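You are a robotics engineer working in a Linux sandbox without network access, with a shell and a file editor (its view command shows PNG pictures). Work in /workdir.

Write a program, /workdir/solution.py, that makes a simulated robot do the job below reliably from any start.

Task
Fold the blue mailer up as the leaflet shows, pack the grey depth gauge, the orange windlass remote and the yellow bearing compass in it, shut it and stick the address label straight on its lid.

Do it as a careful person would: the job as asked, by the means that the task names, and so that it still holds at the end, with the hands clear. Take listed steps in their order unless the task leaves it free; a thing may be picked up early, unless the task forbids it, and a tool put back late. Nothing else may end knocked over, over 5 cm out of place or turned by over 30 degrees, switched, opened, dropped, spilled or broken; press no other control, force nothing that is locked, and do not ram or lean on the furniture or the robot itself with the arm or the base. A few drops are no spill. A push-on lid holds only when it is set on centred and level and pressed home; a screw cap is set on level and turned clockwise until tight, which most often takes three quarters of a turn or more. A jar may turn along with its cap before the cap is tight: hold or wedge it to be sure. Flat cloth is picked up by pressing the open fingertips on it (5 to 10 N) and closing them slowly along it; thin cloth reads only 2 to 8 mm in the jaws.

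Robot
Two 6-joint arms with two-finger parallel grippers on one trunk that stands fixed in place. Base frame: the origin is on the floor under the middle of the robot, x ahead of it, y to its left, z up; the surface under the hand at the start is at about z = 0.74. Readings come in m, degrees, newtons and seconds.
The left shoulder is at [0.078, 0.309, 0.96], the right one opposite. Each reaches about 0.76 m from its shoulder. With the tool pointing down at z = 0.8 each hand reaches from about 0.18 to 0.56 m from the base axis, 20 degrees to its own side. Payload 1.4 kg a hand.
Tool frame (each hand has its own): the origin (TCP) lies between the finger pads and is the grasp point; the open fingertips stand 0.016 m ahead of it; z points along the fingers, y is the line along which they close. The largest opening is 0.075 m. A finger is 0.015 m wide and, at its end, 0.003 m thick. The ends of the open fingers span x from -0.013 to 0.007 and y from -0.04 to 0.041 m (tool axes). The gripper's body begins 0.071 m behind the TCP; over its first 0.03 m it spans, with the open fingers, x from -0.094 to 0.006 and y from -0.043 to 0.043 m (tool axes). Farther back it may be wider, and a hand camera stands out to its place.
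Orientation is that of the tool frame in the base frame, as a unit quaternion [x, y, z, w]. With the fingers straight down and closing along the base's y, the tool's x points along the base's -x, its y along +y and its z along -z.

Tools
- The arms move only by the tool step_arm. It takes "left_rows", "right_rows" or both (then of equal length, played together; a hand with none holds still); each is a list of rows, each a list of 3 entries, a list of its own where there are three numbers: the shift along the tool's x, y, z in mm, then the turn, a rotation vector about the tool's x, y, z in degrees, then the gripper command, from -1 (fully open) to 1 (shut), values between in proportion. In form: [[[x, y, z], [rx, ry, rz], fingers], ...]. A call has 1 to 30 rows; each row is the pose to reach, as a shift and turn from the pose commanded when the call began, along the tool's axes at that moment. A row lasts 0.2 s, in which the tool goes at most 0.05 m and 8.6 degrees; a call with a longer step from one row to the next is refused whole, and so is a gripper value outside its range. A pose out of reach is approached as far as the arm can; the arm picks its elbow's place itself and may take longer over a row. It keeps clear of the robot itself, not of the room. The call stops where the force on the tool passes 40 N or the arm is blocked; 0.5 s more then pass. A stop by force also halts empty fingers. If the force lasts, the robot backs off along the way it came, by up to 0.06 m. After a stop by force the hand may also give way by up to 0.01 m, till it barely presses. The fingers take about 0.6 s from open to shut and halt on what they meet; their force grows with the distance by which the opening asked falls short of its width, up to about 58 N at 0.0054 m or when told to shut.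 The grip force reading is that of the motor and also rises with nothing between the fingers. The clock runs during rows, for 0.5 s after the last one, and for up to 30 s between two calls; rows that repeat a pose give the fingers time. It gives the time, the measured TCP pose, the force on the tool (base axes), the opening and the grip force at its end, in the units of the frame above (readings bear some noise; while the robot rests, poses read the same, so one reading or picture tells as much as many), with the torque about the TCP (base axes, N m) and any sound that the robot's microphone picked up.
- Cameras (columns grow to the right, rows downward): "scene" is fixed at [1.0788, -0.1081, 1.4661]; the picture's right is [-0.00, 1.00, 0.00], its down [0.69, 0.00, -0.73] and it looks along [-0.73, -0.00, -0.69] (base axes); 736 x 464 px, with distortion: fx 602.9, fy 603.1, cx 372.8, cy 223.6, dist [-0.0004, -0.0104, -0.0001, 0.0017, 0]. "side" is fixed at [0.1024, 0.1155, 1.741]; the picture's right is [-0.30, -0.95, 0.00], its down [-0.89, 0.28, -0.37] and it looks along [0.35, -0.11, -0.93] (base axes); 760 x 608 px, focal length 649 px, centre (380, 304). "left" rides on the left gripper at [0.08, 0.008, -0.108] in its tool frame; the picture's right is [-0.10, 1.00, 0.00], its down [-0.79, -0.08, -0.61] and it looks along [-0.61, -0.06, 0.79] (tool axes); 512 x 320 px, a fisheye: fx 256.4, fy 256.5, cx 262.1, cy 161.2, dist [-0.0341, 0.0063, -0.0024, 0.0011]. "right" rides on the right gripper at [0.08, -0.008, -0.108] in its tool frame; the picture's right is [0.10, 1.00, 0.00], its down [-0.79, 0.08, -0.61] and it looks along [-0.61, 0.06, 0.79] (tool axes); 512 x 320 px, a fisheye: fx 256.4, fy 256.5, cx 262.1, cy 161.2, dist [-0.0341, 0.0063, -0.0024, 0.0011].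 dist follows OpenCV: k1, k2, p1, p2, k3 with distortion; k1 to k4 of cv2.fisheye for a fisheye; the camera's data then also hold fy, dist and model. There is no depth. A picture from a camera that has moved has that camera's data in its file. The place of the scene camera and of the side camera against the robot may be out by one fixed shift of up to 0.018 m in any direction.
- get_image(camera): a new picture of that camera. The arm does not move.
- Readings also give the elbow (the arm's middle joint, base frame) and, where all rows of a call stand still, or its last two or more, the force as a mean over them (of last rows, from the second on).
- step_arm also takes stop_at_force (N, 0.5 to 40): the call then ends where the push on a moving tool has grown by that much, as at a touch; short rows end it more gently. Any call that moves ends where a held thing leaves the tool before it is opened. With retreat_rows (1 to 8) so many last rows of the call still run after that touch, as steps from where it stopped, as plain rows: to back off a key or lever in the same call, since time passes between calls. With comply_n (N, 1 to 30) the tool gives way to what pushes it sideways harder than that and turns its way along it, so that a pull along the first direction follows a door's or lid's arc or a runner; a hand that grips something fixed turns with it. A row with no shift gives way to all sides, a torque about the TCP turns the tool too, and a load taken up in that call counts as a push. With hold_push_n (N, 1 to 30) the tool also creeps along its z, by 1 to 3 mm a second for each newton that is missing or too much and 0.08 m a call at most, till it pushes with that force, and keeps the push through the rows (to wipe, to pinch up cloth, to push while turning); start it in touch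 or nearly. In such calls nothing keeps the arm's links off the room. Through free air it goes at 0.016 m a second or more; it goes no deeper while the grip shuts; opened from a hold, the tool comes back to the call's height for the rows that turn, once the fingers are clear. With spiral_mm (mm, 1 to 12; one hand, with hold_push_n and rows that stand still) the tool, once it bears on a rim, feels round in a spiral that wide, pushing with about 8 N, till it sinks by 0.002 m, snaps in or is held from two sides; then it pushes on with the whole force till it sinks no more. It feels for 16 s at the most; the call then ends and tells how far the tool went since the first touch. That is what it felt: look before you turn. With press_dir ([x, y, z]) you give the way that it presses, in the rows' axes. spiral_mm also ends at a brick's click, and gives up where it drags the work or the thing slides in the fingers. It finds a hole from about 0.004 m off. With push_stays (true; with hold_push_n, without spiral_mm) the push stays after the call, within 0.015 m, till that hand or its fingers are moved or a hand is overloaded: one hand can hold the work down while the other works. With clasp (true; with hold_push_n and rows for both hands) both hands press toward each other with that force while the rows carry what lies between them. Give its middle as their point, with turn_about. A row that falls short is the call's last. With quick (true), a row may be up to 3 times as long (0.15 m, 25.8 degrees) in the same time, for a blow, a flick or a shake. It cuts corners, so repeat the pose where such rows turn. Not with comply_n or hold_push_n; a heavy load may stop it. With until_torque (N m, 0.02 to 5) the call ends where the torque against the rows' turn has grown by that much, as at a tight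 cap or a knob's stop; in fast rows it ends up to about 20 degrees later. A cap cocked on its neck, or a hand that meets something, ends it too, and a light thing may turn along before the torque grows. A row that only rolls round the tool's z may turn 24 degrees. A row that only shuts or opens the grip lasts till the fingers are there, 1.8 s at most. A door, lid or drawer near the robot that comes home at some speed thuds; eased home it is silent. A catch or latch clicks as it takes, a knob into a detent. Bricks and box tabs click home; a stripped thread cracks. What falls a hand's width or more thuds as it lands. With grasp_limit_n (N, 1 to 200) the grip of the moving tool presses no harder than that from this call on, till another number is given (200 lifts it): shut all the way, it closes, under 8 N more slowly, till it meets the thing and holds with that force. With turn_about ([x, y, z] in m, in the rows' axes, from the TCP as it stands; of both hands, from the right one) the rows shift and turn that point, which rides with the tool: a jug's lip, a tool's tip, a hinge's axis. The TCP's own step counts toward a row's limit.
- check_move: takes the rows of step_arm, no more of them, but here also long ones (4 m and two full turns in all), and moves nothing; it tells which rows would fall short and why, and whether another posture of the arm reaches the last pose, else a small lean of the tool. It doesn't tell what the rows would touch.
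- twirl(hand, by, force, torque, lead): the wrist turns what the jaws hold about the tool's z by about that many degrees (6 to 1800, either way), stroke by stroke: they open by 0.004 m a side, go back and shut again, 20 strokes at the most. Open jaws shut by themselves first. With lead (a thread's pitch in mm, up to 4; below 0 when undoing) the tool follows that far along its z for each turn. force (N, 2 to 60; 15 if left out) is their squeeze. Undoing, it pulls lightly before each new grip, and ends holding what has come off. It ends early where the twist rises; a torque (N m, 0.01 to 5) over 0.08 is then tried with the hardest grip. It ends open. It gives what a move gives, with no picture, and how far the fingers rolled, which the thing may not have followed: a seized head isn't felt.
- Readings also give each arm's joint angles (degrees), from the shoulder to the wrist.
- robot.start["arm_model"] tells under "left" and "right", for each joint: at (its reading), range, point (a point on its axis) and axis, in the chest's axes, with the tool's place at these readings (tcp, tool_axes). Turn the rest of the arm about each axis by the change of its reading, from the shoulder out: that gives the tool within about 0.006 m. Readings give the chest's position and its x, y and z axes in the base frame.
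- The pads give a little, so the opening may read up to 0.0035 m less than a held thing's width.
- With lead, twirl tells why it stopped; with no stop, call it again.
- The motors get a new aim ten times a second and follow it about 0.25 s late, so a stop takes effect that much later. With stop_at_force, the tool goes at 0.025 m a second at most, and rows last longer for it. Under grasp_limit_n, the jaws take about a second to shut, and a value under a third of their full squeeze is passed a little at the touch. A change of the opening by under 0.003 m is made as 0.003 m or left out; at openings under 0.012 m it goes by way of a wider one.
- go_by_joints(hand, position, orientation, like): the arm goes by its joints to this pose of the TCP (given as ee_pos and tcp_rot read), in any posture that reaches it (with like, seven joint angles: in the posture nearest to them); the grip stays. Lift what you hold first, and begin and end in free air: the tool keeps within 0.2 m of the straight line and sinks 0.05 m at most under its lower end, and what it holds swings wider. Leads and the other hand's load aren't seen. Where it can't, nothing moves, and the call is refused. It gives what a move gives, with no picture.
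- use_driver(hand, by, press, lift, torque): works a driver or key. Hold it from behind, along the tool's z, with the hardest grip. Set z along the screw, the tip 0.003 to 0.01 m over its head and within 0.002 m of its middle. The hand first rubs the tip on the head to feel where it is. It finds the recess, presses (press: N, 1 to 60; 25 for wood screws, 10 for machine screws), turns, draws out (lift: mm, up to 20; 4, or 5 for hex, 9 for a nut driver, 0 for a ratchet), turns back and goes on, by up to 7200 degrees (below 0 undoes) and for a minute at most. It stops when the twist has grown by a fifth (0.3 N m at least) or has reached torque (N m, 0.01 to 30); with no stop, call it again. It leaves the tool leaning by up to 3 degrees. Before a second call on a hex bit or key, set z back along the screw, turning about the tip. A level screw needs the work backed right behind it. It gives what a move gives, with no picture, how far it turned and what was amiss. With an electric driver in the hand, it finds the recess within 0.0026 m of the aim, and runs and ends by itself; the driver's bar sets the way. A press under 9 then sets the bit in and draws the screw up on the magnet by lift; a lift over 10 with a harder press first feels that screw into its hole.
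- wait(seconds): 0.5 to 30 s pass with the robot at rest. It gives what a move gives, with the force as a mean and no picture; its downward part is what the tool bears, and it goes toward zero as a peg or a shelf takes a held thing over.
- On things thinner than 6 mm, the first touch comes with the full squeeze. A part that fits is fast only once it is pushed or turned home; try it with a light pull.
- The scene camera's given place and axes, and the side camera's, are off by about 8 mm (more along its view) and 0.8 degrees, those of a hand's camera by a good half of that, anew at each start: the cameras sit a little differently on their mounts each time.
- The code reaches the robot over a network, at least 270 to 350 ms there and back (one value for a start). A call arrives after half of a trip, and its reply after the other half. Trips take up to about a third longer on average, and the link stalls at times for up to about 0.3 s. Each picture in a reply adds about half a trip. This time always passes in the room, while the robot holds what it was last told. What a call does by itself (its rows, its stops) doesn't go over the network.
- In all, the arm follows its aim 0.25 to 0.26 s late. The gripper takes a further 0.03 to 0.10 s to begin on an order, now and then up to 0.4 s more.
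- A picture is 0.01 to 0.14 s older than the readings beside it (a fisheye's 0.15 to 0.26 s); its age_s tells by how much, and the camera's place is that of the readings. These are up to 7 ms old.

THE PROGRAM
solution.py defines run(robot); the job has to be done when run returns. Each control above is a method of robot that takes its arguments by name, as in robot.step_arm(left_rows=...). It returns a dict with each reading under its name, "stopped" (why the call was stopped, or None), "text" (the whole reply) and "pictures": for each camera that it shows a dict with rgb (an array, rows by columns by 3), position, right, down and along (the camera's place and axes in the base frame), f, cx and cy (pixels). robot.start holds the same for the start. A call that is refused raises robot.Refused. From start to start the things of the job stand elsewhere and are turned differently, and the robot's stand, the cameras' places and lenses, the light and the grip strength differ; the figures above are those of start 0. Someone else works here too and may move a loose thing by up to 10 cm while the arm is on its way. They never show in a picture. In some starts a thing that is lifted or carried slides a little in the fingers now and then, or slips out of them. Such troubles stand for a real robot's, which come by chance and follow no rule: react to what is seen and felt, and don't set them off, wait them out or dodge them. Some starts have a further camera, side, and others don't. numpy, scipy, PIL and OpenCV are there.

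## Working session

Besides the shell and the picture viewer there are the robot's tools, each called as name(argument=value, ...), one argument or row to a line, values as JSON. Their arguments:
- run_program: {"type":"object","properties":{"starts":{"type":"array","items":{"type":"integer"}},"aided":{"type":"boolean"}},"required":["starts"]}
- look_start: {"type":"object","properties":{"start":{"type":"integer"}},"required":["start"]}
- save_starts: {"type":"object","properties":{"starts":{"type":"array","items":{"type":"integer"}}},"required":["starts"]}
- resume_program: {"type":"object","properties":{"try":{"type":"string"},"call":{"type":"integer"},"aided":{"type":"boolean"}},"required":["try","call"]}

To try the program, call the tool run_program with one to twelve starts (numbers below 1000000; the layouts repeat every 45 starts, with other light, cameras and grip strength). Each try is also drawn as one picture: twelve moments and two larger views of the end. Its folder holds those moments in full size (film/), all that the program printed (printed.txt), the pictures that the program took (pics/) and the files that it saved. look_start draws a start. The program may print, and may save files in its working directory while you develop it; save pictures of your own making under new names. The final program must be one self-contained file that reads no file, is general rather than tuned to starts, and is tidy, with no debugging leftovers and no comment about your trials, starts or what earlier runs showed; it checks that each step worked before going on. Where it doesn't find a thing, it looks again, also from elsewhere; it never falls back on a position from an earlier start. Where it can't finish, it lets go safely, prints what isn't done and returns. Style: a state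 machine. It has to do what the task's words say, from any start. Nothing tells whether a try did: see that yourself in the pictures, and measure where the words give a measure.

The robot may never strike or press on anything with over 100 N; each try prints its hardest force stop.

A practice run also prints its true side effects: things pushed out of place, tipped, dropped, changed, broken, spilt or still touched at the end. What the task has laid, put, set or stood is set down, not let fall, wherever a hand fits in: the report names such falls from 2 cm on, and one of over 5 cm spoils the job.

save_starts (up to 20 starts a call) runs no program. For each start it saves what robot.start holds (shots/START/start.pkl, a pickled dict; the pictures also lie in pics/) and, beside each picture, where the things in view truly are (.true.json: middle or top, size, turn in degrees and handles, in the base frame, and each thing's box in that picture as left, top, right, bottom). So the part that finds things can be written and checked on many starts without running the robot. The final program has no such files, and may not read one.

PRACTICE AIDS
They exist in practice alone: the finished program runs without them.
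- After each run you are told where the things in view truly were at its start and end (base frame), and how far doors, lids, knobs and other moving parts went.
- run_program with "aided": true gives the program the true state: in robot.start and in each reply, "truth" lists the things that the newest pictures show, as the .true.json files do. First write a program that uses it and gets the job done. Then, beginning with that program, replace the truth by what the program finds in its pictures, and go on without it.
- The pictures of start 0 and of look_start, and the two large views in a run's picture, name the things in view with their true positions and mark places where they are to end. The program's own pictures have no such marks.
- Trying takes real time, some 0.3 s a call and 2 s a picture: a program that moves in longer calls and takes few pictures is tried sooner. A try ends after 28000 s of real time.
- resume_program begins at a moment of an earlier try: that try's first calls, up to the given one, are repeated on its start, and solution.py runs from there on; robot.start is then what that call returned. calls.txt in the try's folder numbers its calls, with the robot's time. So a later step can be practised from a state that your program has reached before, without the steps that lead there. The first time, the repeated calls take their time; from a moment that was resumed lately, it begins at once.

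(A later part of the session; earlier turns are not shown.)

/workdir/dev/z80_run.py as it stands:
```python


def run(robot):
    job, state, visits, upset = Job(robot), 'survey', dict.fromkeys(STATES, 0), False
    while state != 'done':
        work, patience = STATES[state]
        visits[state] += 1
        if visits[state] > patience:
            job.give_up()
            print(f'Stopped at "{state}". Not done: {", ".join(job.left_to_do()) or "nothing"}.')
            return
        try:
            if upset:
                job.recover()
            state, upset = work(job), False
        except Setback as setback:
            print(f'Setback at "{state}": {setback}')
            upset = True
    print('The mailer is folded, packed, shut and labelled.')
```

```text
truly, parts that move: blue mailer right back ear turns from 90 (shut) to 0 (open) degrees: 0 at the start, 0 to 148.1 on the way, 108.9 at the end; blue mailer back wall turns from 90 (shut) to 0 (open) degrees: -0 at the start, -0.1 to 92.2 on the way, 90.1 at the end; blue mailer right lid wing turns from 90 (shut) to 0 (open) degrees: 0 at the start, 0 to 0.1 on the way, 0 at the end; blue mailer right outer wall turns from 90 (shut) to 0 (open) degrees: 0 at the start, 0 to 0.5 on the way, 0.3 at the end; blue mailer lid turns from 90 (shut) to 0 (open) degrees: -0 at the start, -4.8 to -0 on the way, -4.6 at the end; blue mailer right wall top turns from 90 (shut) to 0 (open) degrees: 0 at the start, -1.4 to 1 on the way, 0.4 at the end; blue mailer right inner wall turns from 90 (shut) to 0 (open) degrees: 0 at the start, 0 to 32.5 on the way, 12.9 at the end; blue mailer right front ear turns from 90 (shut) to 0 (open) degrees: -0 at the start, -21.2 to 146.5 on the way, 84.7 at the end
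END lock the walls 1665 t3168 cpu526 RbkE=109 lid=-5 Rinner=13 RfrE=85 Linner=84 LbkE=87 Ltop=33 Louter=52 LfrE=87
730 lock the walls: stopped in row 2 (left hand): the force on the tool passed its limit a
929 lock the walls: stopped in row 2 (left hand): the force on the tool passed its limit a

start 4: the program ran to its end; ended at 2225 s after 1067 calls; force stops 0; side effects: none; picture: runs/070_start4/film.png
truly, at the start (base frame, m): blue mailer middle [0.401, -0.137, 0.741], turned -74.0 degrees; grey depth gauge middle [0.686, 0.235, 0.758], turned -95.0 degrees; blue mailer inside top [0.405, -0.136, 0.743], turned -74.0 degrees; orange windlass remote middle [0.596, 0.238, 0.758], turned -88.0 degrees; yellow bearing compass middle [0.511, 0.241, 0.758], turned -92.0 degrees; address label middle [0.591, -0.439, 0.815], turned -81.0 degrees; blue mailer right inner wall middle [0.46, -0.339, 0.741], turned to 0.0 degrees (shut 90.0, open 0.0); blue mailer right front ear middle [0.347, -0.286, 0.741], turned to -0.0 degrees (shut 90.0, open 0.0); blue mailer right wall top middle [0.45, -0.304, 0.741], turned to 0.0 degrees (shut 90.0, open 0.0); blue mailer right outer wall middle [0.439, -0.269, 0.741], turned to 0.0 degrees (shut 90.0, open 0.0); label feeder middle [0.629, -0.433, 0.777], turned -81.0 degrees; blue mailer right back ear middle [0.527, -0.234, 0.741], turned to 0.0 degrees (shut 90.0, open 0.0); blue mailer front wall middle [0.31, -0.164, 0.741], turned to 0.0 degrees (shut 90.0, open 0.0)
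truly, at the end (base frame, m): blue mailer middle [0.371, 0.006, 0.741], turned -93.0 degrees; grey depth gauge middle [0.39, 0.056, 0.752], turned -8.0 degrees; blue mailer inside top [0.375, 0.006, 0.743], turned -93.0 degrees; orange windlass remote middle [0.38, 0.006, 0.752], turned 177.0 degrees; yellow bearing compass middle [0.369, -0.055, 0.752], turned -124.0 degrees; address label middle [0.591, -0.439, 0.815], turned -81.0 degrees; blue mailer right lid wing middle [0.362, -0.085, 0.82], turned to 91.4 degrees (shut 90.0, open 0.0); blue mailer right wall top middle [0.366, -0.094, 0.809], turned to 80.3 degrees (shut 90.0, open 0.0); blue mailer right front ear middle [0.333, -0.093, 0.773], turned to 89.6 degrees (shut 90.0, open 0.0); blue mailer right outer wall middle [0.366, -0.098, 0.775], turned to 89.7 degrees (shut 90.0, open 0.0); blue mailer right inner wall middle [0.366, -0.09, 0.777], turned to 99.0 degrees (shut 90.0, open 0.0); blue mailer tuck flap middle [0.302, 0.009, 0.864], turned to 50.8 degrees (shut 90.0, open 0.0); blue mailer right back ear middle [0.399, -0.096, 0.773], turned to 89.6 degrees (shut 90.0, open 0.0); blue mailer lid middle [0.381, 0.005, 0.841], turned to 56.2 degrees (shut 90.0, open 0.0); blue mailer front wall middle [0.31, 0.009, 0.775], turned to 90.7 degrees (shut 90.0, open 0.0); blue mailer back wall middle [0.432, 0.003, 0.775], turned to 91.1 degrees (shut 90.0, open 0.0)
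truly, parts that move: blue mailer right inner wall turns from 90 (shut) to 0 (open) degrees: 0 at the start, 0 to 106.8 on the way, 99 at the end; blue mailer right front ear turns from 90 (shut) to 0 (open) degrees: -0 at the start, -42.2 to 146.5 on the way, 89.6 at the end; blue mailer right wall top turns from 90 (shut) to 0 (open) degrees: 0 at the start, -0.8 to 99.3 on the way, 80.3 at the end; blue mailer right outer wall turns from 90 (shut) to 0 (open) degrees: 0 at the start, -0.1 to 90.4 on the way, 89.7 at the end; blue mailer right back ear turns from 90 (shut) to 0 (open) degrees: 0 at the start, 0 to 150.5 on the way, 89.6 at the end; blue mailer front wall turns from 90 (shut) to 0 (open) degrees: 0 at the start, 0 to 150.4 on the way, 90.7 at the end; blue mailer left back ear turns from 90 (shut) to 0 (open) degrees: 0 at the start, 0 to 143.2 on the way, 89.6 at the end; blue mailer left lid wing turns from 90 (shut) to 0 (open) degrees: 0 at the start, -0.7 to 154.1 on the way, 88.4 at the end
END open the lid 1067 t2222 cpu331 Rinner=99 Rtop=80 Lwing=88 Linner=97 Ltop=83 lid=56 tuck=51
617 fetch an item: the grey depth gauge is not where it was
649 fetch an item: the grey depth gauge is not where it was
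699 fetch an item: there is no room for the hands
1051 open the lid: there is no room for the hands
1059 open the lid: there is no room for the hands
1067 open the lid: there is no room for the hands

start 6: the program ran to its end; ended at 2175 s after 1011 calls; force stops 0; side effects: none; picture: runs/070_start6/film.png
truly, at the start (base frame, m): blue mailer middle [0.245, -0.02, 0.741], turned -75.0 degrees; grey depth gauge middle [0.514, 0.3, 0.758], turned -104.0 degrees; blue mailer inside top [0.249, -0.019, 0.743], turned -75.0 degrees; orange windlass remote middle [0.426, 0.318, 0.758], turned -97.0 degrees; yellow bearing compass middle [0.343, 0.334, 0.758], turned -101.0 degrees; address label middle [0.43, -0.271, 0.815], turned -68.0 degrees; blue mailer back wall middle [0.337, 0.005, 0.741], turned to -0.0 degrees (shut 90.0, open 0.0); blue mailer front wall middle [0.154, -0.044, 0.741], turned to 0.0 degrees (shut 90.0, open 0.0); blue mailer right outer wall middle [0.281, -0.152, 0.741], turned to 0.0 degrees (shut 90.0, open 0.0); blue mailer right back ear middle [0.369, -0.119, 0.741], turned to 0.0 degrees (shut 90.0, open 0.0); blue mailer left outer wall middle [0.21, 0.113, 0.741], turned to 0.0 degrees (shut 90.0, open 0.0); blue mailer right wall top middle [0.29, -0.188, 0.741], turned to 0.0 degrees (shut 90.0, open 0.0); blue mailer right front ear middle [0.188, -0.167, 0.741], turned to -0.0 degrees (shut 90.0, open 0.0); blue mailer left back ear middle [0.303, 0.128, 0.741], turned to 0.0 degrees (shut 90.0, open 0.0); blue mailer lid middle [0.427, 0.029, 0.741], turned to -0.0 degrees (shut 90.0, open 0.0); blue mailer left front ear middle [0.122, 0.079, 0.741], turned to -0.0 degrees (shut 90.0, open 0.0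)
truly, at the end (base frame, m): blue mailer middle [0.381, -0.016, 0.742], turned -109.0 degrees; grey depth gauge middle [0.514, 0.3, 0.758], turned -104.0 degrees; blue mailer inside top [0.385, -0.017, 0.743], turned -109.0 degrees; orange windlass remote middle [0.426, 0.318, 0.758], turned -97.0 degrees; yellow bearing compass middle [0.343, 0.334, 0.758], turned -101.0 degrees; address label middle [0.43, -0.272, 0.815], turned -67.0 degrees; blue mailer right back ear middle [0.41, -0.132, 0.784], turned to 89.1 degrees (shut 90.0, open 0.0); blue mailer right lid wing middle [0.479, -0.173, 0.838], turned to 1.1 degrees (shut 90.0, open 0.0); blue mailer right front ear middle [0.314, -0.1, 0.775], turned to 86.3 degrees (shut 90.0, open 0.0); blue mailer right outer wall middle [0.337, -0.145, 0.742], turned to 0.1 degrees (shut 90.0, open 0.0); blue mailer back wall middle [0.462, -0.043, 0.765], turned to 45.1 degrees (shut 90.0, open 0.0); blue mailer lid middle [0.517, -0.062, 0.838], turned to 9.2 degrees (shut 90.0, open 0.0); blue mailer right wall top middle [0.325, -0.18, 0.742], turned to -0.2 degrees (shut 90.0, open 0.0); blue mailer right inner wall middle [0.313, -0.214, 0.749], turned to 12.5 degrees (shut 90.0, open 0.0); blue mailer front wall middle [0.321, 0.005, 0.775], turned to 86.2 degrees (shut 90.0, open 0.0); label feeder middle [0.465, -0.258, 0.777], turned -67.0 degrees
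truly, parts that move: blue mailer back wall turns from 90 (shut) to 0 (open) degrees: -0 at the start, -0.2 to 91.8 on the way, 45.1 at the end; blue mailer front wall turns from 90 (shut) to 0 (open) degrees: 0 at the start, 0 to 144.9 on the way, 86.2 at the end; blue mailer right outer wall turns from 90 (shut) to 0 (open) degrees: 0 at the start, -0.1 to 1.3 on the way, 0.1 at the end; blue mailer right back ear turns from 90 (shut) to 0 (open) degrees: 0 at the start, 0 to 151 on the way, 89.1 at the end; blue mailer left outer wall turns from 90 (shut) to 0 (open) degrees: 0 at the start, -0.1 to 90.4 on the way, 46.9 at the end; blue mailer right wall top turns from 90 (shut) to 0 (open) degrees: 0 at the start, -0.3 to 1.7 on the way, -0.2 at the end; blue mailer right front ear turns from 90 (shut) to 0 (open) degrees: -0 at the start, -10.4 to 146.2 on the way, 86.3 at the end; blue mailer left back ear turns from 90 (shut) to 0 (open) degrees: 0 at the start, 0 to 148.2 on the way, 88.2 at the end
END hoist the back 1011 t2173 cpu455 bk=45 fr=86 Louter=47 RfrE=86 LbkE=88 lid=9 LfrE=87 Rinner=12 Ltop=32 Linner=71
553 hoist the back: there is no room for the hands
907 lock the walls: the arm fell short of a pose
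917 lock the walls: there is no room beside the hand that holds the back wall
942 hoist the back: there is no room for the hands
964 hoist the back: there is no room for the hands
986 hoist the back: there is no room for the hands
1011 hoist the back: there is no room for the hands

start 7: the program ran to its end; ended at 1951 s after 926 calls; force stops 0; side effects: none; picture: runs/070_start7/film.png
truly, at the start (base frame, m): blue mailer middle [0.356, -0.072, 0.741], turned -73.0 degrees; grey depth gauge middle [0.613, 0.251, 0.758], turned -104.0 degrees; blue mailer inside top [0.36, -0.071, 0.743], turned -73.0 degrees; orange windlass remote middle [0.524, 0.268, 0.758], turned -97.0 degrees; yellow bearing compass middle [0.441, 0.284, 0.758], turned -101.0 degrees; address label middle [0.557, -0.347, 0.815], turned -103.0 degrees; blue mailer front wall middle [0.265, -0.099, 0.741], turned to 0.0 degrees (shut 90.0, open 0.0); blue mailer right front ear middle [0.303, -0.221, 0.741], turned to -0.0 degrees (shut 90.0, open 0.0); blue mailer left front ear middle [0.23, 0.024, 0.741], turned to -0.0 degrees (shut 90.0, open 0.0); blue mailer right outer wall middle [0.395, -0.203, 0.741], turned to 0.0 degrees (shut 90.0, open 0.0); blue mailer left outer wall middle [0.317, 0.06, 0.741], turned to 0.0 degrees (shut 90.0, open 0.0); blue mailer back wall middle [0.447, -0.045, 0.741], turned to -0.0 degrees (shut 90.0, open 0.0); blue mailer right wall top middle [0.406, -0.238, 0.741], turned to 0.0 degrees (shut 90.0, open 0.0); blue mailer left wall top middle [0.307, 0.095, 0.741], turned to 0.0 degrees (shut 90.0, open 0.0); blue mailer right back ear middle [0.482, -0.167, 0.741], turned to 0.0 degrees (shut 90.0, open 0.0);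 blue mailer right inner wall middle [0.416, -0.273, 0.741], turned to 0.0 degrees (shut 90.0, open 0.0)
truly, at the end (base frame, m): blue mailer middle [0.375, 0.016, 0.741], turned -86.0 degrees; grey depth gauge middle [0.386, 0.071, 0.752], turned -172.0 degrees; blue mailer inside top [0.379, 0.016, 0.743], turned -86.0 degrees; orange windlass remote middle [0.381, 0.02, 0.752], turned -175.0 degrees; yellow bearing compass middle [0.381, -0.041, 0.752], turned -123.0 degrees; address label middle [0.373, -0.007, 0.808], turned -87.0 degrees; blue mailer left wall top middle [0.367, 0.116, 0.809], turned to 81.9 degrees (shut 90.0, open 0.0); blue mailer right wall top middle [0.382, -0.084, 0.809], turned to 80.8 degrees (shut 90.0, open 0.0); blue mailer left outer wall middle [0.367, 0.119, 0.775], turned to 89.6 degrees (shut 90.0, open 0.0); blue mailer left front ear middle [0.333, 0.113, 0.774], turned to 89.6 degrees (shut 90.0, open 0.0); blue mailer left inner wall middle [0.368, 0.112, 0.776], turned to 97.4 degrees (shut 90.0, open 0.0); blue mailer left lid wing middle [0.369, 0.108, 0.781], turned to 90.5 degrees (shut 90.0, open 0.0); instrument board middle [0.529, 0.267, 0.744], turned -101.0 degrees; blue mailer left back ear middle [0.4, 0.118, 0.773], turned to 89.6 degrees (shut 90.0, open 0.0); blue mailer right front ear middle [0.348, -0.086, 0.774], turned to 89.6 degrees (shut 90.0, open 0.0); blue mailer right outer wall middle [0.382, -0.087, 0.775], turned to 89.7 degrees (shut 90.0, open 0.0)
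truly, parts that move: blue mailer front wall turns from 90 (shut) to 0 (open) degrees: 0 at the start, 0 to 152.1 on the way, 89.3 at the end; blue mailer right front ear turns from 90 (shut) to 0 (open) degrees: -0 at the start, -48.8 to 147 on the way, 89.6 at the end; blue mailer left front ear turns from 90 (shut) to 0 (open) degrees: -0 at the start, -48.8 to 146.4 on the way, 89.6 at the end; blue mailer right outer wall turns from 90 (shut) to 0 (open) degrees: 0 at the start, 0 to 90.4 on the way, 89.7 at the end; blue mailer left outer wall turns from 90 (shut) to 0 (open) degrees: 0 at the start, -0.1 to 90.4 on the way, 89.6 at the end; blue mailer back wall turns from 90 (shut) to 0 (open) degrees: -0 at the start, -0 to 91.1 on the way, 91.1 at the end; blue mailer right wall top turns from 90 (shut) to 0 (open) degrees: 0 at the start, -0.5 to 99.4 on the way, 80.8 at the end; blue mailer left wall top turns from 90 (shut) to 0 (open) degrees: 0 at the start, -0.3 to 99.4 on the way, 81.9 at the end
END done 926 t1951 cpu292 Rtop=81 Ltop=82 Rinner=98 Linner=97 lid=91 tuck=88

start 8: the program ran to its end; ended at 2033 s after 995 calls; force stops 0; side effects: none; picture: runs/070_start8/film.png
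truly, at the start (base frame, m): blue mailer middle [0.281, 0.006, 0.741], turned -76.0 degrees; grey depth gauge middle [0.536, 0.314, 0.758], turned -99.0 degrees; blue mailer inside top [0.285, 0.007, 0.743], turned -76.0 degrees; orange windlass remote middle [0.446, 0.323, 0.758], turned -92.0 degrees; yellow bearing compass middle [0.362, 0.332, 0.758], turned -96.0 degrees; address label middle [0.465, -0.26, 0.815], turned -107.0 degrees; blue mailer front wall middle [0.189, -0.017, 0.741], turned to 0.0 degrees (shut 90.0, open 0.0); blue mailer back wall middle [0.373, 0.03, 0.741], turned to -0.0 degrees (shut 90.0, open 0.0); blue mailer right outer wall middle [0.314, -0.126, 0.741], turned to 0.0 degrees (shut 90.0, open 0.0); blue mailer right front ear middle [0.221, -0.14, 0.741], turned to -0.0 degrees (shut 90.0, open 0.0); blue mailer left outer wall middle [0.247, 0.139, 0.741], turned to 0.0 degrees (shut 90.0, open 0.0); blue mailer right back ear middle [0.403, -0.094, 0.741], turned to 0.0 degrees (shut 90.0, open 0.0); blue mailer right wall top middle [0.323, -0.162, 0.741], turned to 0.0 degrees (shut 90.0, open 0.0); blue mailer left front ear middle [0.159, 0.107, 0.741], turned to -0.0 degrees (shut 90.0, open 0.0); blue mailer left back ear middle [0.34, 0.153, 0.741], turned to 0.0 degrees (shut 90.0, open 0.0); blue mailer left wall top middle [0.238, 0.175, 0.741], turned to 0.0 degrees (shut 90.0, open 0.0)
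truly, at the end (base frame, m): blue mailer middle [0.359, -0.001, 0.741], turned -90.0 degrees; grey depth gauge middle [0.378, 0.045, 0.752], turned -174.0 degrees; blue mailer inside top [0.363, 0.0, 0.743], turned -90.0 degrees; orange windlass remote middle [0.362, -0.008, 0.752], turned 177.0 degrees; yellow bearing compass middle [0.368, -0.059, 0.752], turned 169.0 degrees; address label middle [0.357, -0.022, 0.808], turned -90.0 degrees; instrument board middle [0.451, 0.323, 0.744], turned -96.0 degrees; label feeder middle [0.501, -0.271, 0.777], turned -107.0 degrees; blue mailer left wall top middle [0.358, 0.1, 0.809], turned to 82.3 degrees (shut 90.0, open 0.0); blue mailer right wall top middle [0.359, -0.101, 0.809], turned to 80.1 degrees (shut 90.0, open 0.0); blue mailer left outer wall middle [0.358, 0.103, 0.775], turned to 89.6 degrees (shut 90.0, open 0.0); blue mailer left front ear middle [0.324, 0.099, 0.774], turned to 89.6 degrees (shut 90.0, open 0.0); blue mailer right outer wall middle [0.359, -0.104, 0.775], turned to 89.7 degrees (shut 90.0, open 0.0); blue mailer right front ear middle [0.325, -0.101, 0.774], turned to 89.6 degrees (shut 90.0, open 0.0); blue mailer left inner wall middle [0.358, 0.096, 0.776], turned to 97.0 degrees (shut 90.0, open 0.0); blue mailer left lid wing middle [0.359, 0.092, 0.781], turned to 89.1 degrees (shut 90.0, open 0.0)
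truly, parts that move: blue mailer front wall turns from 90 (shut) to 0 (open) degrees: 0 at the start, 0 to 145.6 on the way, 89.2 at the end; blue mailer back wall turns from 90 (shut) to 0 (open) degrees: -0 at the start, -0.3 to 91.1 on the way, 91.1 at the end; blue mailer right outer wall turns from 90 (shut) to 0 (open) degrees: 0 at the start, -0.1 to 90.4 on the way, 89.7 at the end; blue mailer right front ear turns from 90 (shut) to 0 (open) degrees: -0 at the start, -12.7 to 146.6 on the way, 89.6 at the end; blue mailer left outer wall turns from 90 (shut) to 0 (open) degrees: 0 at the start, -0.1 to 90.4 on the way, 89.6 at the end; blue mailer right back ear turns from 90 (shut) to 0 (open) degrees: 0 at the start, 0 to 148.4 on the way, 89.6 at the end; blue mailer right wall top turns from 90 (shut) to 0 (open) degrees: 0 at the start, 0 to 99.6 on the way, 80.1 at the end; blue mailer left front ear turns from 90 (shut) to 0 (open) degrees: -0 at the start, -25.6 to 147.2 on the way, 89.6 at the end
END done 995 t2032 cpu348 Rtop=80 Ltop=82 Linner=97 Rinner=99 lid=91 tuck=88
587 fetch an item: the grey depth gauge is not where it was

start 9: the program ran to its end; ended at 2711 s after 1398 calls; force stops 2, the hardest at 40 N; side effects: none; picture: runs/070_start9/film.png
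truly, at the start (base frame, m): blue mailer middle [0.319, -0.141, 0.741], turned -96.0 degrees; grey depth gauge middle [0.559, 0.212, 0.758], turned -98.0 degrees; blue mailer inside top [0.323, -0.141, 0.743], turned -96.0 degrees; orange windlass remote middle [0.469, 0.219, 0.758], turned -91.0 degrees; yellow bearing compass middle [0.384, 0.226, 0.758], turned -95.0 degrees; address label middle [0.51, -0.378, 0.815], turned -88.0 degrees; blue mailer back wall middle [0.414, -0.15, 0.741], turned to -0.0 degrees (shut 90.0, open 0.0); blue mailer right outer wall middle [0.306, -0.277, 0.741], turned to 0.0 degrees (shut 90.0, open 0.0); blue mailer right back ear middle [0.4, -0.277, 0.741], turned to 0.0 degrees (shut 90.0, open 0.0); blue mailer front wall middle [0.225, -0.131, 0.741], turned to 0.0 degrees (shut 90.0, open 0.0); blue mailer right wall top middle [0.302, -0.314, 0.741], turned to 0.0 degrees (shut 90.0, open 0.0); blue mailer right front ear middle [0.213, -0.258, 0.741], turned to -0.0 degrees (shut 90.0, open 0.0); blue mailer lid middle [0.507, -0.159, 0.741], turned to -0.0 degrees (shut 90.0, open 0.0); blue mailer right lid wing middle [0.496, -0.276, 0.741], turned to 0.0 degrees (shut 90.0, open 0.0); blue mailer right inner wall middle [0.298, -0.35, 0.741], turned to 0.0 degrees (shut 90.0, open 0.0); blue mailer left back ear middle [0.425, -0.023, 0.741], turned to 0.0 degrees (shut 90.0, open 0.0)
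truly, at the end (base frame, m): address label middle [0.354, -0.02, 0.808], turned -94.0 degrees; blue mailer right wall top middle [0.351, -0.104, 0.809], turned to 80.2 degrees (shut 90.0, open 0.0); label feeder middle [0.547, -0.377, 0.777], turned -88.0 degrees; instrument board middle [0.474, 0.219, 0.744], turned -95.0 degrees; blue mailer left wall top middle [0.365, 0.096, 0.809], turned to 88.6 degrees (shut 90.0, open 0.0); blue mailer right outer wall middle [0.35, -0.107, 0.775], turned to 89.7 degrees (shut 90.0, open 0.0); blue mailer right inner wall middle [0.351, -0.1, 0.777], turned to 99.1 degrees (shut 90.0, open 0.0); blue mailer left outer wall middle [0.365, 0.099, 0.775], turned to 89.6 degrees (shut 90.0, open 0.0); blue mailer left inner wall middle [0.365, 0.092, 0.776], turned to 90.8 degrees (shut 90.0, open 0.0); blue mailer left lid wing middle [0.365, 0.087, 0.781], turned to 91.6 degrees (shut 90.0, open 0.0); teal crew t-shirt middle [0.572, 0.456, 0.774], its own corners (two of the hem, then the upper outer ends) [[0.538, 0.345, 0.751], [0.629, 0.451, 0.746], [0.615, 0.464, 0.758], [0.498, 0.417, 0.745]], the middle of its top edge [0.601, 0.519, 0.749], 19% lying open; white washing basket middle [0.58, 0.448, 0.77], turned 0.0 degrees; blue mailer lid middle [0.358, -0.004, 0.806], turned to 91.1 degrees (shut 90.0, open 0.0); blue mailer front wall middle [0.296, 0.001, 0.775], turned to 89.2 degrees (shut 90.0, open 0.0); blue mailer back wall middle [0.418, -0.008, 0.775], turned to 91.1 degrees (shut 90.0, open 0.0)
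truly, parts that move: blue mailer back wall turns from 90 (shut) to 0 (open) degrees: -0 at the start, -0 to 91.1 on the way, 91.1 at the end; blue mailer right outer wall turns from 90 (shut) to 0 (open) degrees: 0 at the start, -0.1 to 90.4 on the way, 89.7 at the end; blue mailer right back ear turns from 90 (shut) to 0 (open) degrees: 0 at the start, 0 to 146.9 on the way, 89.6 at the end; blue mailer front wall turns from 90 (shut) to 0 (open) degrees: 0 at the start, 0 to 150.6 on the way, 89.2 at the end; blue mailer right wall top turns from 90 (shut) to 0 (open) degrees: 0 at the start, -0.6 to 99.2 on the way, 80.2 at the end; blue mailer right front ear turns from 90 (shut) to 0 (open) degrees: -0 at the start, -22.3 to 146 on the way, 89.6 at the end; blue mailer lid turns from 90 (shut) to 0 (open) degrees: -0 at the start, -2.4 to 91.1 on the way, 91.1 at the end; blue mailer right lid wing turns from 90 (shut) to 0 (open) degrees: 0 at the start, 0 to 154.6 on the way, 92.1 at the end
The yellow bearing compass has slipped out of the fingers.
END done 1398 t2711 cpu479 Rtop=80 lid=91 Rwing=92 Rinner=99 Lwing=92
696 lock the walls: stopped in row 3 (left hand): the force on the tool passed its limit a
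758 lock the walls: stopped in row 3 (left hand): the arm was blocked; the commanded pose 
815 lock the walls: stopped in row 1 (left hand): the arm was blocked; the commanded pose 
911 lock the walls: the arm fell short of a pose
912 lock the walls: the arm fell short of a pose
1087 fetch an item: stopped in row 4 (left hand): the held thing left the tool; the comman

start 10: the program ran to its end; ended at 1851 s after 879 calls; force stops 0; side effects: yellow bearing compass was let fall 2 cm into its place; picture: runs/070_start10/film.png
truly, at the start (base frame, m): blue mailer middle [0.343, -0.1, 0.741], turned -72.0 degrees; grey depth gauge middle [0.614, 0.238, 0.758], turned -93.0 degrees; blue mailer inside top [0.347, -0.098, 0.743], turned -72.0 degrees; orange windlass remote middle [0.524, 0.238, 0.758], turned -86.0 degrees; yellow bearing compass middle [0.439, 0.238, 0.758], turned -90.0 degrees; address label middle [0.502, -0.347, 0.815], turned -108.0 degrees; blue mailer right front ear middle [0.294, -0.25, 0.741], turned to -0.0 degrees (shut 90.0, open 0.0); blue mailer right inner wall middle [0.409, -0.299, 0.741], turned to 0.0 degrees (shut 90.0, open 0.0); blue mailer right wall top middle [0.398, -0.265, 0.741], turned to 0.0 degrees (shut 90.0, open 0.0); label feeder middle [0.539, -0.358, 0.777], turned -108.0 degrees; blue mailer right outer wall middle [0.386, -0.23, 0.741], turned to 0.0 degrees (shut 90.0, open 0.0); teal crew t-shirt middle [0.622, 0.456, 0.774], its own corners (two of the hem, then the upper outer ends) [[0.588, 0.345, 0.751], [0.679, 0.451, 0.746], [0.665, 0.464, 0.758], [0.548, 0.417, 0.745]], the middle of its top edge [0.651, 0.519, 0.749], 19% lying open; instrument board middle [0.529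, 0.238, 0.744], turned -90.0 degrees; blue mailer front wall middle [0.253, -0.129, 0.741], turned to 0.0 degrees (shut 90.0, open 0.0); blue mailer right back ear middle [0.472, -0.191, 0.741], turned to 0.0 degrees (shut 90.0, open 0.0); white washing basket middle [0.63, 0.448, 0.77], turned 0.0 degrees
truly, at the end (base frame, m): blue mailer middle [0.36, 0.006, 0.741], turned -85.0 degrees; grey depth gauge middle [0.366, 0.054, 0.752], turned -165.0 degrees; blue mailer inside top [0.364, 0.006, 0.743], turned -85.0 degrees; orange windlass remote middle [0.37, -0.004, 0.752], turned -172.0 degrees; yellow bearing compass middle [0.363, -0.056, 0.752], turned -115.0 degrees; address label middle [0.359, -0.017, 0.808], turned -86.0 degrees; blue mailer left wall top middle [0.352, 0.106, 0.809], turned to 85.3 degrees (shut 90.0, open 0.0); label feeder middle [0.538, -0.358, 0.777], turned -108.0 degrees; blue mailer right wall top middle [0.369, -0.094, 0.809], turned to 80.6 degrees (shut 90.0, open 0.0); blue mailer left outer wall middle [0.351, 0.109, 0.775], turned to 89.6 degrees (shut 90.0, open 0.0); blue mailer left front ear middle [0.317, 0.103, 0.774], turned to 89.5 degrees (shut 90.0, open 0.0); blue mailer left inner wall middle [0.352, 0.102, 0.776], turned to 94.1 degrees (shut 90.0, open 0.0); blue mailer left lid wing middle [0.353, 0.098, 0.781], turned to 89.1 degrees (shut 90.0, open 0.0); blue mailer left back ear middle [0.385, 0.108, 0.773], turned to 89.6 degrees (shut 90.0, open 0.0); blue mailer right front ear middle [0.335, -0.097, 0.774], turned to 89.6 degrees (shut 90.0, open 0.0); blue mailer right outer wall middle [0.369, -0.097, 0.775], turned to 89.7 degrees (shut 90.0, open 0.0)
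truly, parts that move: blue mailer right front ear turns from 90 (shut) to 0 (open) degrees: -0 at the start, -21.5 to 146 on the way, 89.6 at the end; blue mailer right inner wall turns from 90 (shut) to 0 (open) degrees: 0 at the start, 0 to 98.9 on the way, 98.7 at the end; blue mailer right wall top turns from 90 (shut) to 0 (open) degrees: 0 at the start, -0.4 to 99.5 on the way, 80.6 at the end; blue mailer right outer wall turns from 90 (shut) to 0 (open) degrees: 0 at the start, -0.1 to 90.4 on the way, 89.7 at the end; blue mailer front wall turns from 90 (shut) to 0 (open) degrees: 0 at the start, 0 to 144.9 on the way, 89.2 at the end; blue mailer right back ear turns from 90 (shut) to 0 (open) degrees: 0 at the start, 0 to 148.7 on the way, 89.6 at the end; blue mailer left back ear turns from 90 (shut) to 0 (open) degrees: 0 at the start, 0 to 148.6 on the way, 89.6 at the end; blue mailer left outer wall turns from 90 (shut) to 0 (open) degrees: 0 at the start, -0.1 to 90.4 on the way, 89.6 at the end
END done 879 t1851 cpu273 Rinner=99 Rtop=81 Ltop=85 Linner=94 lid=91
527 fetch an item: the grey depth gauge is not where it was

start 11: the program ran to its end; ended at 1711 s after 829 calls; force stops 0; side effects: none; picture: runs/070_start11/film.png
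truly, at the start (base frame, m): blue mailer middle [0.35, -0.015, 0.741], turned -101.0 degrees; grey depth gauge middle [0.694, 0.277, 0.758], turned -89.0 degrees; blue mailer inside top [0.354, -0.016, 0.743], turned -101.0 degrees; orange windlass remote middle [0.605, 0.27, 0.758], turned -82.0 degrees; yellow bearing compass middle [0.52, 0.264, 0.758], turned -86.0 degrees; address label middle [0.476, -0.333, 0.815], turned -68.0 degrees; label feeder middle [0.511, -0.318, 0.777], turned -68.0 degrees; teal crew t-shirt middle [0.572, 0.506, 0.774], its own corners (two of the hem, then the upper outer ends) [[0.538, 0.395, 0.751], [0.629, 0.501, 0.746], [0.615, 0.514, 0.758], [0.498, 0.467, 0.745]], the middle of its top edge [0.601, 0.569, 0.749], 19% lying open; blue mailer right inner wall middle [0.309, -0.221, 0.741], turned to 0.0 degrees (shut 90.0, open 0.0); white washing basket middle [0.58, 0.498, 0.77], turned 0.0 degrees; blue mailer right wall top middle [0.316, -0.186, 0.741], turned to 0.0 degrees (shut 90.0, open 0.0); blue mailer right back ear middle [0.417, -0.158, 0.741], turned to 0.0 degrees (shut 90.0, open 0.0); blue mailer right outer wall middle [0.324, -0.15, 0.741], turned to 0.0 degrees (shut 90.0, open 0.0); blue mailer right lid wing middle [0.513, -0.166, 0.741], turned to 0.0 degrees (shut 90.0, open 0.0); blue mailer left inner wall middle [0.39, 0.191, 0.741], turned to 0.0 degrees (shut 90.0, open 0.0); blue mailer right front ear middle [0.233, -0.122, 0.741], turned to -0.0 degrees (shut 90.0, open 0.0)
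truly, at the end (base frame, m): blue mailer middle [0.371, -0.011, 0.741], turned -89.0 degrees; grey depth gauge middle [0.674, 0.316, 0.758], turned -108.0 degrees; orange windlass remote middle [0.605, 0.27, 0.758], turned -82.0 degrees; yellow bearing compass middle [0.52, 0.264, 0.758], turned -86.0 degrees; address label middle [0.476, -0.333, 0.815], turned -68.0 degrees; instrument board middle [0.61, 0.27, 0.744], turned -86.0 degrees; white washing basket middle [0.58, 0.498, 0.77], turned 0.0 degrees; teal crew t-shirt middle [0.572, 0.506, 0.774], its own corners (two of the hem, then the upper outer ends) [[0.538, 0.395, 0.751], [0.629, 0.501, 0.746], [0.615, 0.514, 0.758], [0.498, 0.467, 0.745]], the middle of its top edge [0.601, 0.569, 0.749], 19% lying open; blue mailer right lid wing middle [0.436, -0.127, 0.869], turned to 0.0 degrees (shut 90.0, open 0.0); label feeder middle [0.511, -0.318, 0.777], turned -68.0 degrees; blue mailer left lid wing middle [0.432, 0.107, 0.869], turned to 0.0 degrees (shut 90.0, open 0.0); blue mailer right wall top middle [0.372, -0.111, 0.809], turned to 79.9 degrees (shut 90.0, open 0.0); blue mailer right outer wall middle [0.372, -0.115, 0.775], turned to 89.7 degrees (shut 90.0, open 0.0); blue mailer right inner wall middle [0.372, -0.108, 0.777], turned to 99.4 degrees (shut 90.0, open 0.0); blue mailer right back ear middle [0.406, -0.111, 0.774], turned to 89.6 degrees (shut 90.0, open 0.0); blue mailer left outer wall middle [0.369, 0.092, 0.775], turned to 89.6 degrees (shut 90.0, open 0.0)
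truly, parts that move: blue mailer right inner wall turns from 90 (shut) to 0 (open) degrees: 0 at the start, 0 to 109.7 on the way, 99.4 at the end; blue mailer right wall top turns from 90 (shut) to 0 (open) degrees: 0 at the start, -0.6 to 99.5 on the way, 79.9 at the end; blue mailer right back ear turns from 90 (shut) to 0 (open) degrees: 0 at the start, 0 to 140.4 on the way, 89.6 at the end; blue mailer right outer wall turns from 90 (shut) to 0 (open) degrees: 0 at the start, 0 to 90.4 on the way, 89.7 at the end; blue mailer right lid wing turns from 90 (shut) to 0 (open) degrees: 0 at the start, 0 to 0.1 on the way, 0 at the end; blue mailer left inner wall turns from 90 (shut) to 0 (open) degrees: 0 at the start, 0 to 110.9 on the way, 96.6 at the end; blue mailer right front ear turns from 90 (shut) to 0 (open) degrees: -0 at the start, -14.3 to 147.5 on the way, 89.6 at the end; blue mailer left outer wall turns from 90 (shut) to 0 (open) degrees: 0 at the start, 0 to 90.4 on the way, 89.6 at the end
END fetch an item 829 t1709 cpu224 Rinner=99 Rtop=80 Linner=97 Ltop=83
582 fetch an item: the grey depth gauge is not where it was
628 fetch an item: the grey depth gauge is not where it was
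665 fetch an item: the grey depth gauge is not where it was
704 fetch an item: the fingers hold nothing
748 fetch an item: there is no room for the hands
795 fetch an item: the grey depth gauge is not where it was
829 fetch an item: the grey depth gauge is not where it was

start 12: the program ran to its end; ended at 1782 s after 831 calls; force stops 0; side effects: none; picture: runs/070_start12/film.png
truly, at the start (base frame, m): blue mailer middle [0.344, -0.18, 0.741], turned -89.0 degrees; grey depth gauge middle [0.633, 0.177, 0.758], turned -94.0 degrees; blue mailer inside top [0.348, -0.18, 0.743], turned -89.0 degrees; orange windlass remote middle [0.543, 0.179, 0.758], turned -87.0 degrees; yellow bearing compass middle [0.458, 0.181, 0.758], turned -91.0 degrees; address label middle [0.524, -0.445, 0.815], turned -105.0 degrees; blue mailer front wall middle [0.249, -0.181, 0.741], turned to 0.0 degrees (shut 90.0, open 0.0); blue mailer left front ear middle [0.249, -0.054, 0.741], turned to -0.0 degrees (shut 90.0, open 0.0); blue mailer left outer wall middle [0.342, -0.043, 0.741], turned to 0.0 degrees (shut 90.0, open 0.0); blue mailer back wall middle [0.439, -0.179, 0.741], turned to -0.0 degrees (shut 90.0, open 0.0); blue mailer left wall top middle [0.342, -0.006, 0.741], turned to 0.0 degrees (shut 90.0, open 0.0); blue mailer left back ear middle [0.436, -0.052, 0.741], turned to 0.0 degrees (shut 90.0, open 0.0); blue mailer right front ear middle [0.252, -0.309, 0.741], turned to -0.0 degrees (shut 90.0, open 0.0); blue mailer right outer wall middle [0.346, -0.317, 0.741], turned to 0.0 degrees (shut 90.0, open 0.0); blue mailer left inner wall middle [0.342, 0.03, 0.741], turned to 0.0 degrees (shut 90.0, open 0.0); blue mailer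 right back ear middle [0.439, -0.307, 0.741], turned to 0.0 degrees (shut 90.0, open 0.0)
truly, at the end (base frame, m): blue mailer middle [0.376, -0.077, 0.741], turned -90.0 degrees; grey depth gauge middle [0.392, -0.029, 0.752], turned -174.0 degrees; blue mailer inside top [0.38, -0.077, 0.743], turned -90.0 degrees; orange windlass remote middle [0.379, -0.082, 0.752], turned -176.0 degrees; yellow bearing compass middle [0.421, 0.221, 0.758], turned -92.0 degrees; address label middle [0.524, -0.445, 0.815], turned -105.0 degrees; instrument board middle [0.548, 0.179, 0.744], turned -91.0 degrees; blue mailer left outer wall middle [0.375, 0.026, 0.775], turned to 89.6 degrees (shut 90.0, open 0.0); blue mailer left back ear middle [0.409, 0.023, 0.774], turned to 89.5 degrees (shut 90.0, open 0.0); blue mailer left wall top middle [0.375, 0.023, 0.809], turned to 83.5 degrees (shut 90.0, open 0.0); blue mailer left lid wing middle [0.438, 0.04, 0.869], turned to 0.0 degrees (shut 90.0, open 0.0); blue mailer left inner wall middle [0.375, 0.019, 0.776], turned to 95.8 degrees (shut 90.0, open 0.0); blue mailer left front ear middle [0.341, 0.023, 0.774], turned to 89.5 degrees (shut 90.0, open 0.0); blue mailer right lid wing middle [0.44, -0.194, 0.869], turned to -0.1 degrees (shut 90.0, open 0.0); blue mailer right wall top middle [0.377, -0.177, 0.809], turned to 82.1 degrees (shut 90.0, open 0.0); blue mailer right front ear middle [0.343, -0.177, 0.774], turned to 89.5 degrees (shut 90.0, open 0.0)
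truly, parts that move: blue mailer front wall turns from 90 (shut) to 0 (open) degrees: 0 at the start, 0 to 147.2 on the way, 89.4 at the end; blue mailer left front ear turns from 90 (shut) to 0 (open) degrees: -0 at the start, -28.7 to 147.4 on the way, 89.5 at the end; blue mailer left outer wall turns from 90 (shut) to 0 (open) degrees: 0 at the start, 0 to 90.4 on the way, 89.6 at the end; blue mailer back wall turns from 90 (shut) to 0 (open) degrees: -0 at the start, -0 to 90.4 on the way, 89.7 at the end; blue mailer left wall top turns from 90 (shut) to 0 (open) degrees: 0 at the start, -0.6 to 99.5 on the way, 83.5 at the end; blue mailer left back ear turns from 90 (shut) to 0 (open) degrees: 0 at the start, 0 to 148.7 on the way, 89.5 at the end; blue mailer right front ear turns from 90 (shut) to 0 (open) degrees: -0 at the start, -28.7 to 145.8 on the way, 89.5 at the end; blue mailer right outer wall turns from 90 (shut) to 0 (open) degrees: 0 at the start, -0.1 to 90.4 on the way, 89.6 at the end
The yellow bearing compass has slipped out of the fingers.
END fetch an item 831 t1781 cpu226 Ltop=84 Linner=96 Rtop=82 Rinner=97
359 fold the front: no free way for the right hand
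662 fetch an item: the arm fell short of a pose
764 lay the item: stopped in row 5 (left hand): the held thing left the tool; the comman
779 fetch an item: the yellow bearing compass is not where it was
797 fetch an item: the yellow bearing compass is not where it was
813 fetch an item: the yellow bearing compass is not where it was
831 fetch an item: the yellow bearing compass is not where it was

start 13: the program ran to its end; ended at 924 s after 433 calls; force stops 0; side effects: none; picture: runs/070_start13/film.png
truly, at the start (base frame, m): blue mailer middle [0.437, -0.214, 0.741], turned -68.0 degrees; grey depth gauge middle [0.661, 0.117, 0.758], turned -94.0 degrees; blue mailer inside top [0.44, -0.212, 0.743], turned -68.0 degrees; orange windlass remote middle [0.571, 0.118, 0.758], turned -87.0 degrees; yellow bearing compass middle [0.486, 0.12, 0.758], turned -91.0 degrees; address label middle [0.611, -0.441, 0.815], turned -124.0 degrees; blue mailer left front ear middle [0.302, -0.131, 0.741], turned to -0.0 degrees (shut 90.0, open 0.0); blue mailer front wall middle [0.349, -0.25, 0.741], turned to 0.0 degrees (shut 90.0, open 0.0); blue mailer left outer wall middle [0.385, -0.087, 0.741], turned to 0.0 degrees (shut 90.0, open 0.0); blue mailer left wall top middle [0.371, -0.053, 0.741], turned to 0.0 degrees (shut 90.0, open 0.0); blue mailer left inner wall middle [0.357, -0.019, 0.741], turned to 0.0 degrees (shut 90.0, open 0.0); blue mailer left back ear middle [0.475, -0.06, 0.741], turned to 0.0 degrees (shut 90.0, open 0.0); blue mailer right front ear middle [0.398, -0.367, 0.741], turned to -0.0 degrees (shut 90.0, open 0.0); blue mailer back wall middle [0.525, -0.178, 0.741], turned to -0.0 degrees (shut 90.0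, open 0.0); blue mailer right outer wall middle [0.488, -0.341, 0.741], turned to 0.0 degrees (shut 90.0, open 0.0); blue mailer right wall top middle [0.502, -0.375, 0.741], turned to 0.0 degrees (shut 90.0, open 0.0)
truly, at the end (base frame, m): blue mailer middle [0.366, -0.159, 0.778], turned -118.0 degrees; grey depth gauge middle [0.661, 0.117, 0.758], turned -94.0 degrees; blue mailer inside top [0.37, -0.161, 0.777], turned -118.0 degrees; orange windlass remote middle [0.571, 0.118, 0.758], turned -87.0 degrees; yellow bearing compass middle [0.486, 0.12, 0.758], turned -91.0 degrees; address label middle [0.611, -0.441, 0.815], turned -124.0 degrees; blue mailer front wall middle [0.339, -0.144, 0.843], turned to 87.1 degrees (shut 90.0, open 0.0); blue mailer left front ear middle [0.394, -0.03, 0.845], turned to -13.3 degrees (shut 90.0, open 0.0); blue mailer right front ear middle [0.309, -0.246, 0.827], turned to 80.3 degrees (shut 90.0, open 0.0); blue mailer left outer wall middle [0.432, -0.038, 0.779], turned to 0.6 degrees (shut 90.0, open 0.0); blue mailer right outer wall middle [0.302, -0.279, 0.779], turned to 0.6 degrees (shut 90.0, open 0.0); blue mailer left wall top middle [0.45, -0.006, 0.779], turned to 0.2 degrees (shut 90.0, open 0.0); blue mailer left back ear middle [0.486, -0.108, 0.77], turned to 86.8 degrees (shut 90.0, open 0.0); blue mailer back wall middle [0.44, -0.198, 0.742], turned to 36.6 degrees (shut 90.0, open 0.0); blue mailer right back ear middle [0.39, -0.286, 0.77], turned to 88.2 degrees (shut 90.0, open 0.0); blue mailer left inner wall middle [0.472, 0.021, 0.788], turned to 18.2 degrees (shut 90.0, open 0.0)
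truly, parts that move: blue mailer left front ear turns from 90 (shut) to 0 (open) degrees: -0 at the start, -27.9 to 0.1 on the way, -13.3 at the end; blue mailer front wall turns from 90 (shut) to 0 (open) degrees: 0 at the start, 0 to 147 on the way, 87.1 at the end; blue mailer left outer wall turns from 90 (shut) to 0 (open) degrees: 0 at the start, 0 to 0.6 on the way, 0.6 at the end; blue mailer left wall top turns from 90 (shut) to 0 (open) degrees: 0 at the start, -0.3 to 1.1 on the way, 0.2 at the end; blue mailer left inner wall turns from 90 (shut) to 0 (open) degrees: 0 at the start, 0 to 38.3 on the way, 18.2 at the end; blue mailer left back ear turns from 90 (shut) to 0 (open) degrees: 0 at the start, 0 to 145.9 on the way, 86.8 at the end; blue mailer right front ear turns from 90 (shut) to 0 (open) degrees: -0 at the start, -27.9 to 146.8 on the way, 80.3 at the end; blue mailer back wall turns from 90 (shut) to 0 (open) degrees: -0 at the start, -0 to 84.1 on the way, 36.6 at the end
END fold the ears 433 t923 cpu123 LfrE=-13 fr=87 Linner=18 LbkE=87 RfrE=80 bk=37 RbkE=88 Rinner=17
232 lift the back: stopped in row 4 (left hand): the arm was blocked (hand on something o
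253 lift the back: stopped in row 5 (left hand): the arm was blocked (hand on something o
415 fold the ears: the mailer is not where it was
420 fold the ears: the mailer is not where it was
424 fold the ears: the mailer is not where it was
429 fold the ears: the mailer is not where it was
433 fold the ears: the mailer is not where it was
```

```bash
cd /workdir/dev; ls; wc -l p*.py z80_run.py x_dev.py; cat tr.sh mk.sh rs.sh; ls /workdir/runs | tail -20
```

```text
cl.py
dry
dry.py
dry_all.txt
e40.py
e41.py
e42.py
e43.py
ed.py
hyp.pkl
last.py
lay.py
lib.py
mk.sh
mont.py
old
old2
p10_base.py
p15_body.py
p20_model.py
p25_view.py
p30_fit.py
p40_arm.py
p42_room.py
p44_things.py
p45_eyes.py
p50_work.py
p55_flap.py
p56_lid.py
p57_pack.py
p58_label.py
p60_hands.py
p70_job.py
pk.py
pr.sh
prof.out
prof.py
rs.sh
sec.py
syn.py
t36.py
t37.py
t38.py
t39.py
t40.py
t41.py
t42.py
t43.py
t44.py
t45.py
t46.py
t47.py
t48.py
t49.py
t50.py
t51.py
t52.py
t_cal.py
things.pkl
tr.sh
util.py
wet.py
x_dev.py
z80_run.py
zoom.py
   186 p10_base.py
    60 p15_body.py
    82 p20_model.py
    99 p25_view.py
   229 p30_fit.py
   228 p40_arm.py
   153 p42_room.py
    99 p44_things.py
   123 p45_eyes.py
   258 p50_work.py
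   309 p55_flap.py
   110 p56_lid.py
    73 p57_pack.py
    64 p58_label.py
   423 p60_hands.py
   460 p70_job.py
    18 pk.py
     5 prof.py
    19 z80_run.py
   127 x_dev.py
  3125 total
#!/bin/bash
# tr.sh run start from to : compact trace
awk -v a=${3:-0} -v b=${4:-99999} '{n=($1=="#"||$1=="!!"||$1=="SETBACK")?$2:$1; if(n~/^[0-9]+$/)c=n+0; if(c>=a&&c<=b)print}' /workdir/runs/$1*_start$2/trace.txt | sed 's/; the commanded pose is now.*//; s/\["[a-z]* joints allow[^]]*\]", *//; s/ (the readings are from after the stop)//; s/stopped in //; s/  */ /g' | cut -c1-${W:-160}
#!/bin/bash
cd /workdir/dev; cat p[0-9][0-9]_*.py "$@" > ../solution.py; python3 -m py_compile ../solution.py; date
#!/bin/bash
# rs.sh run call state until [patience]
printf "\n\ndef run(robot): drive(robot,resume=('%s',%s),state=%s,until='%s',patience=%s)\n" "$1" "$2" "$3" "$4" "${5:-2}" > e41.py; ./mk.sh x_dev.py e41.py
063_start8
063_start9
064_start5
065_start5
066_start5
067_start0
068_start6
069_start5
070_start0
070_start1
070_start10
070_start11
070_start12
070_start13
070_start2
070_start4
070_start6
070_start7
070_start8
070_start9
```

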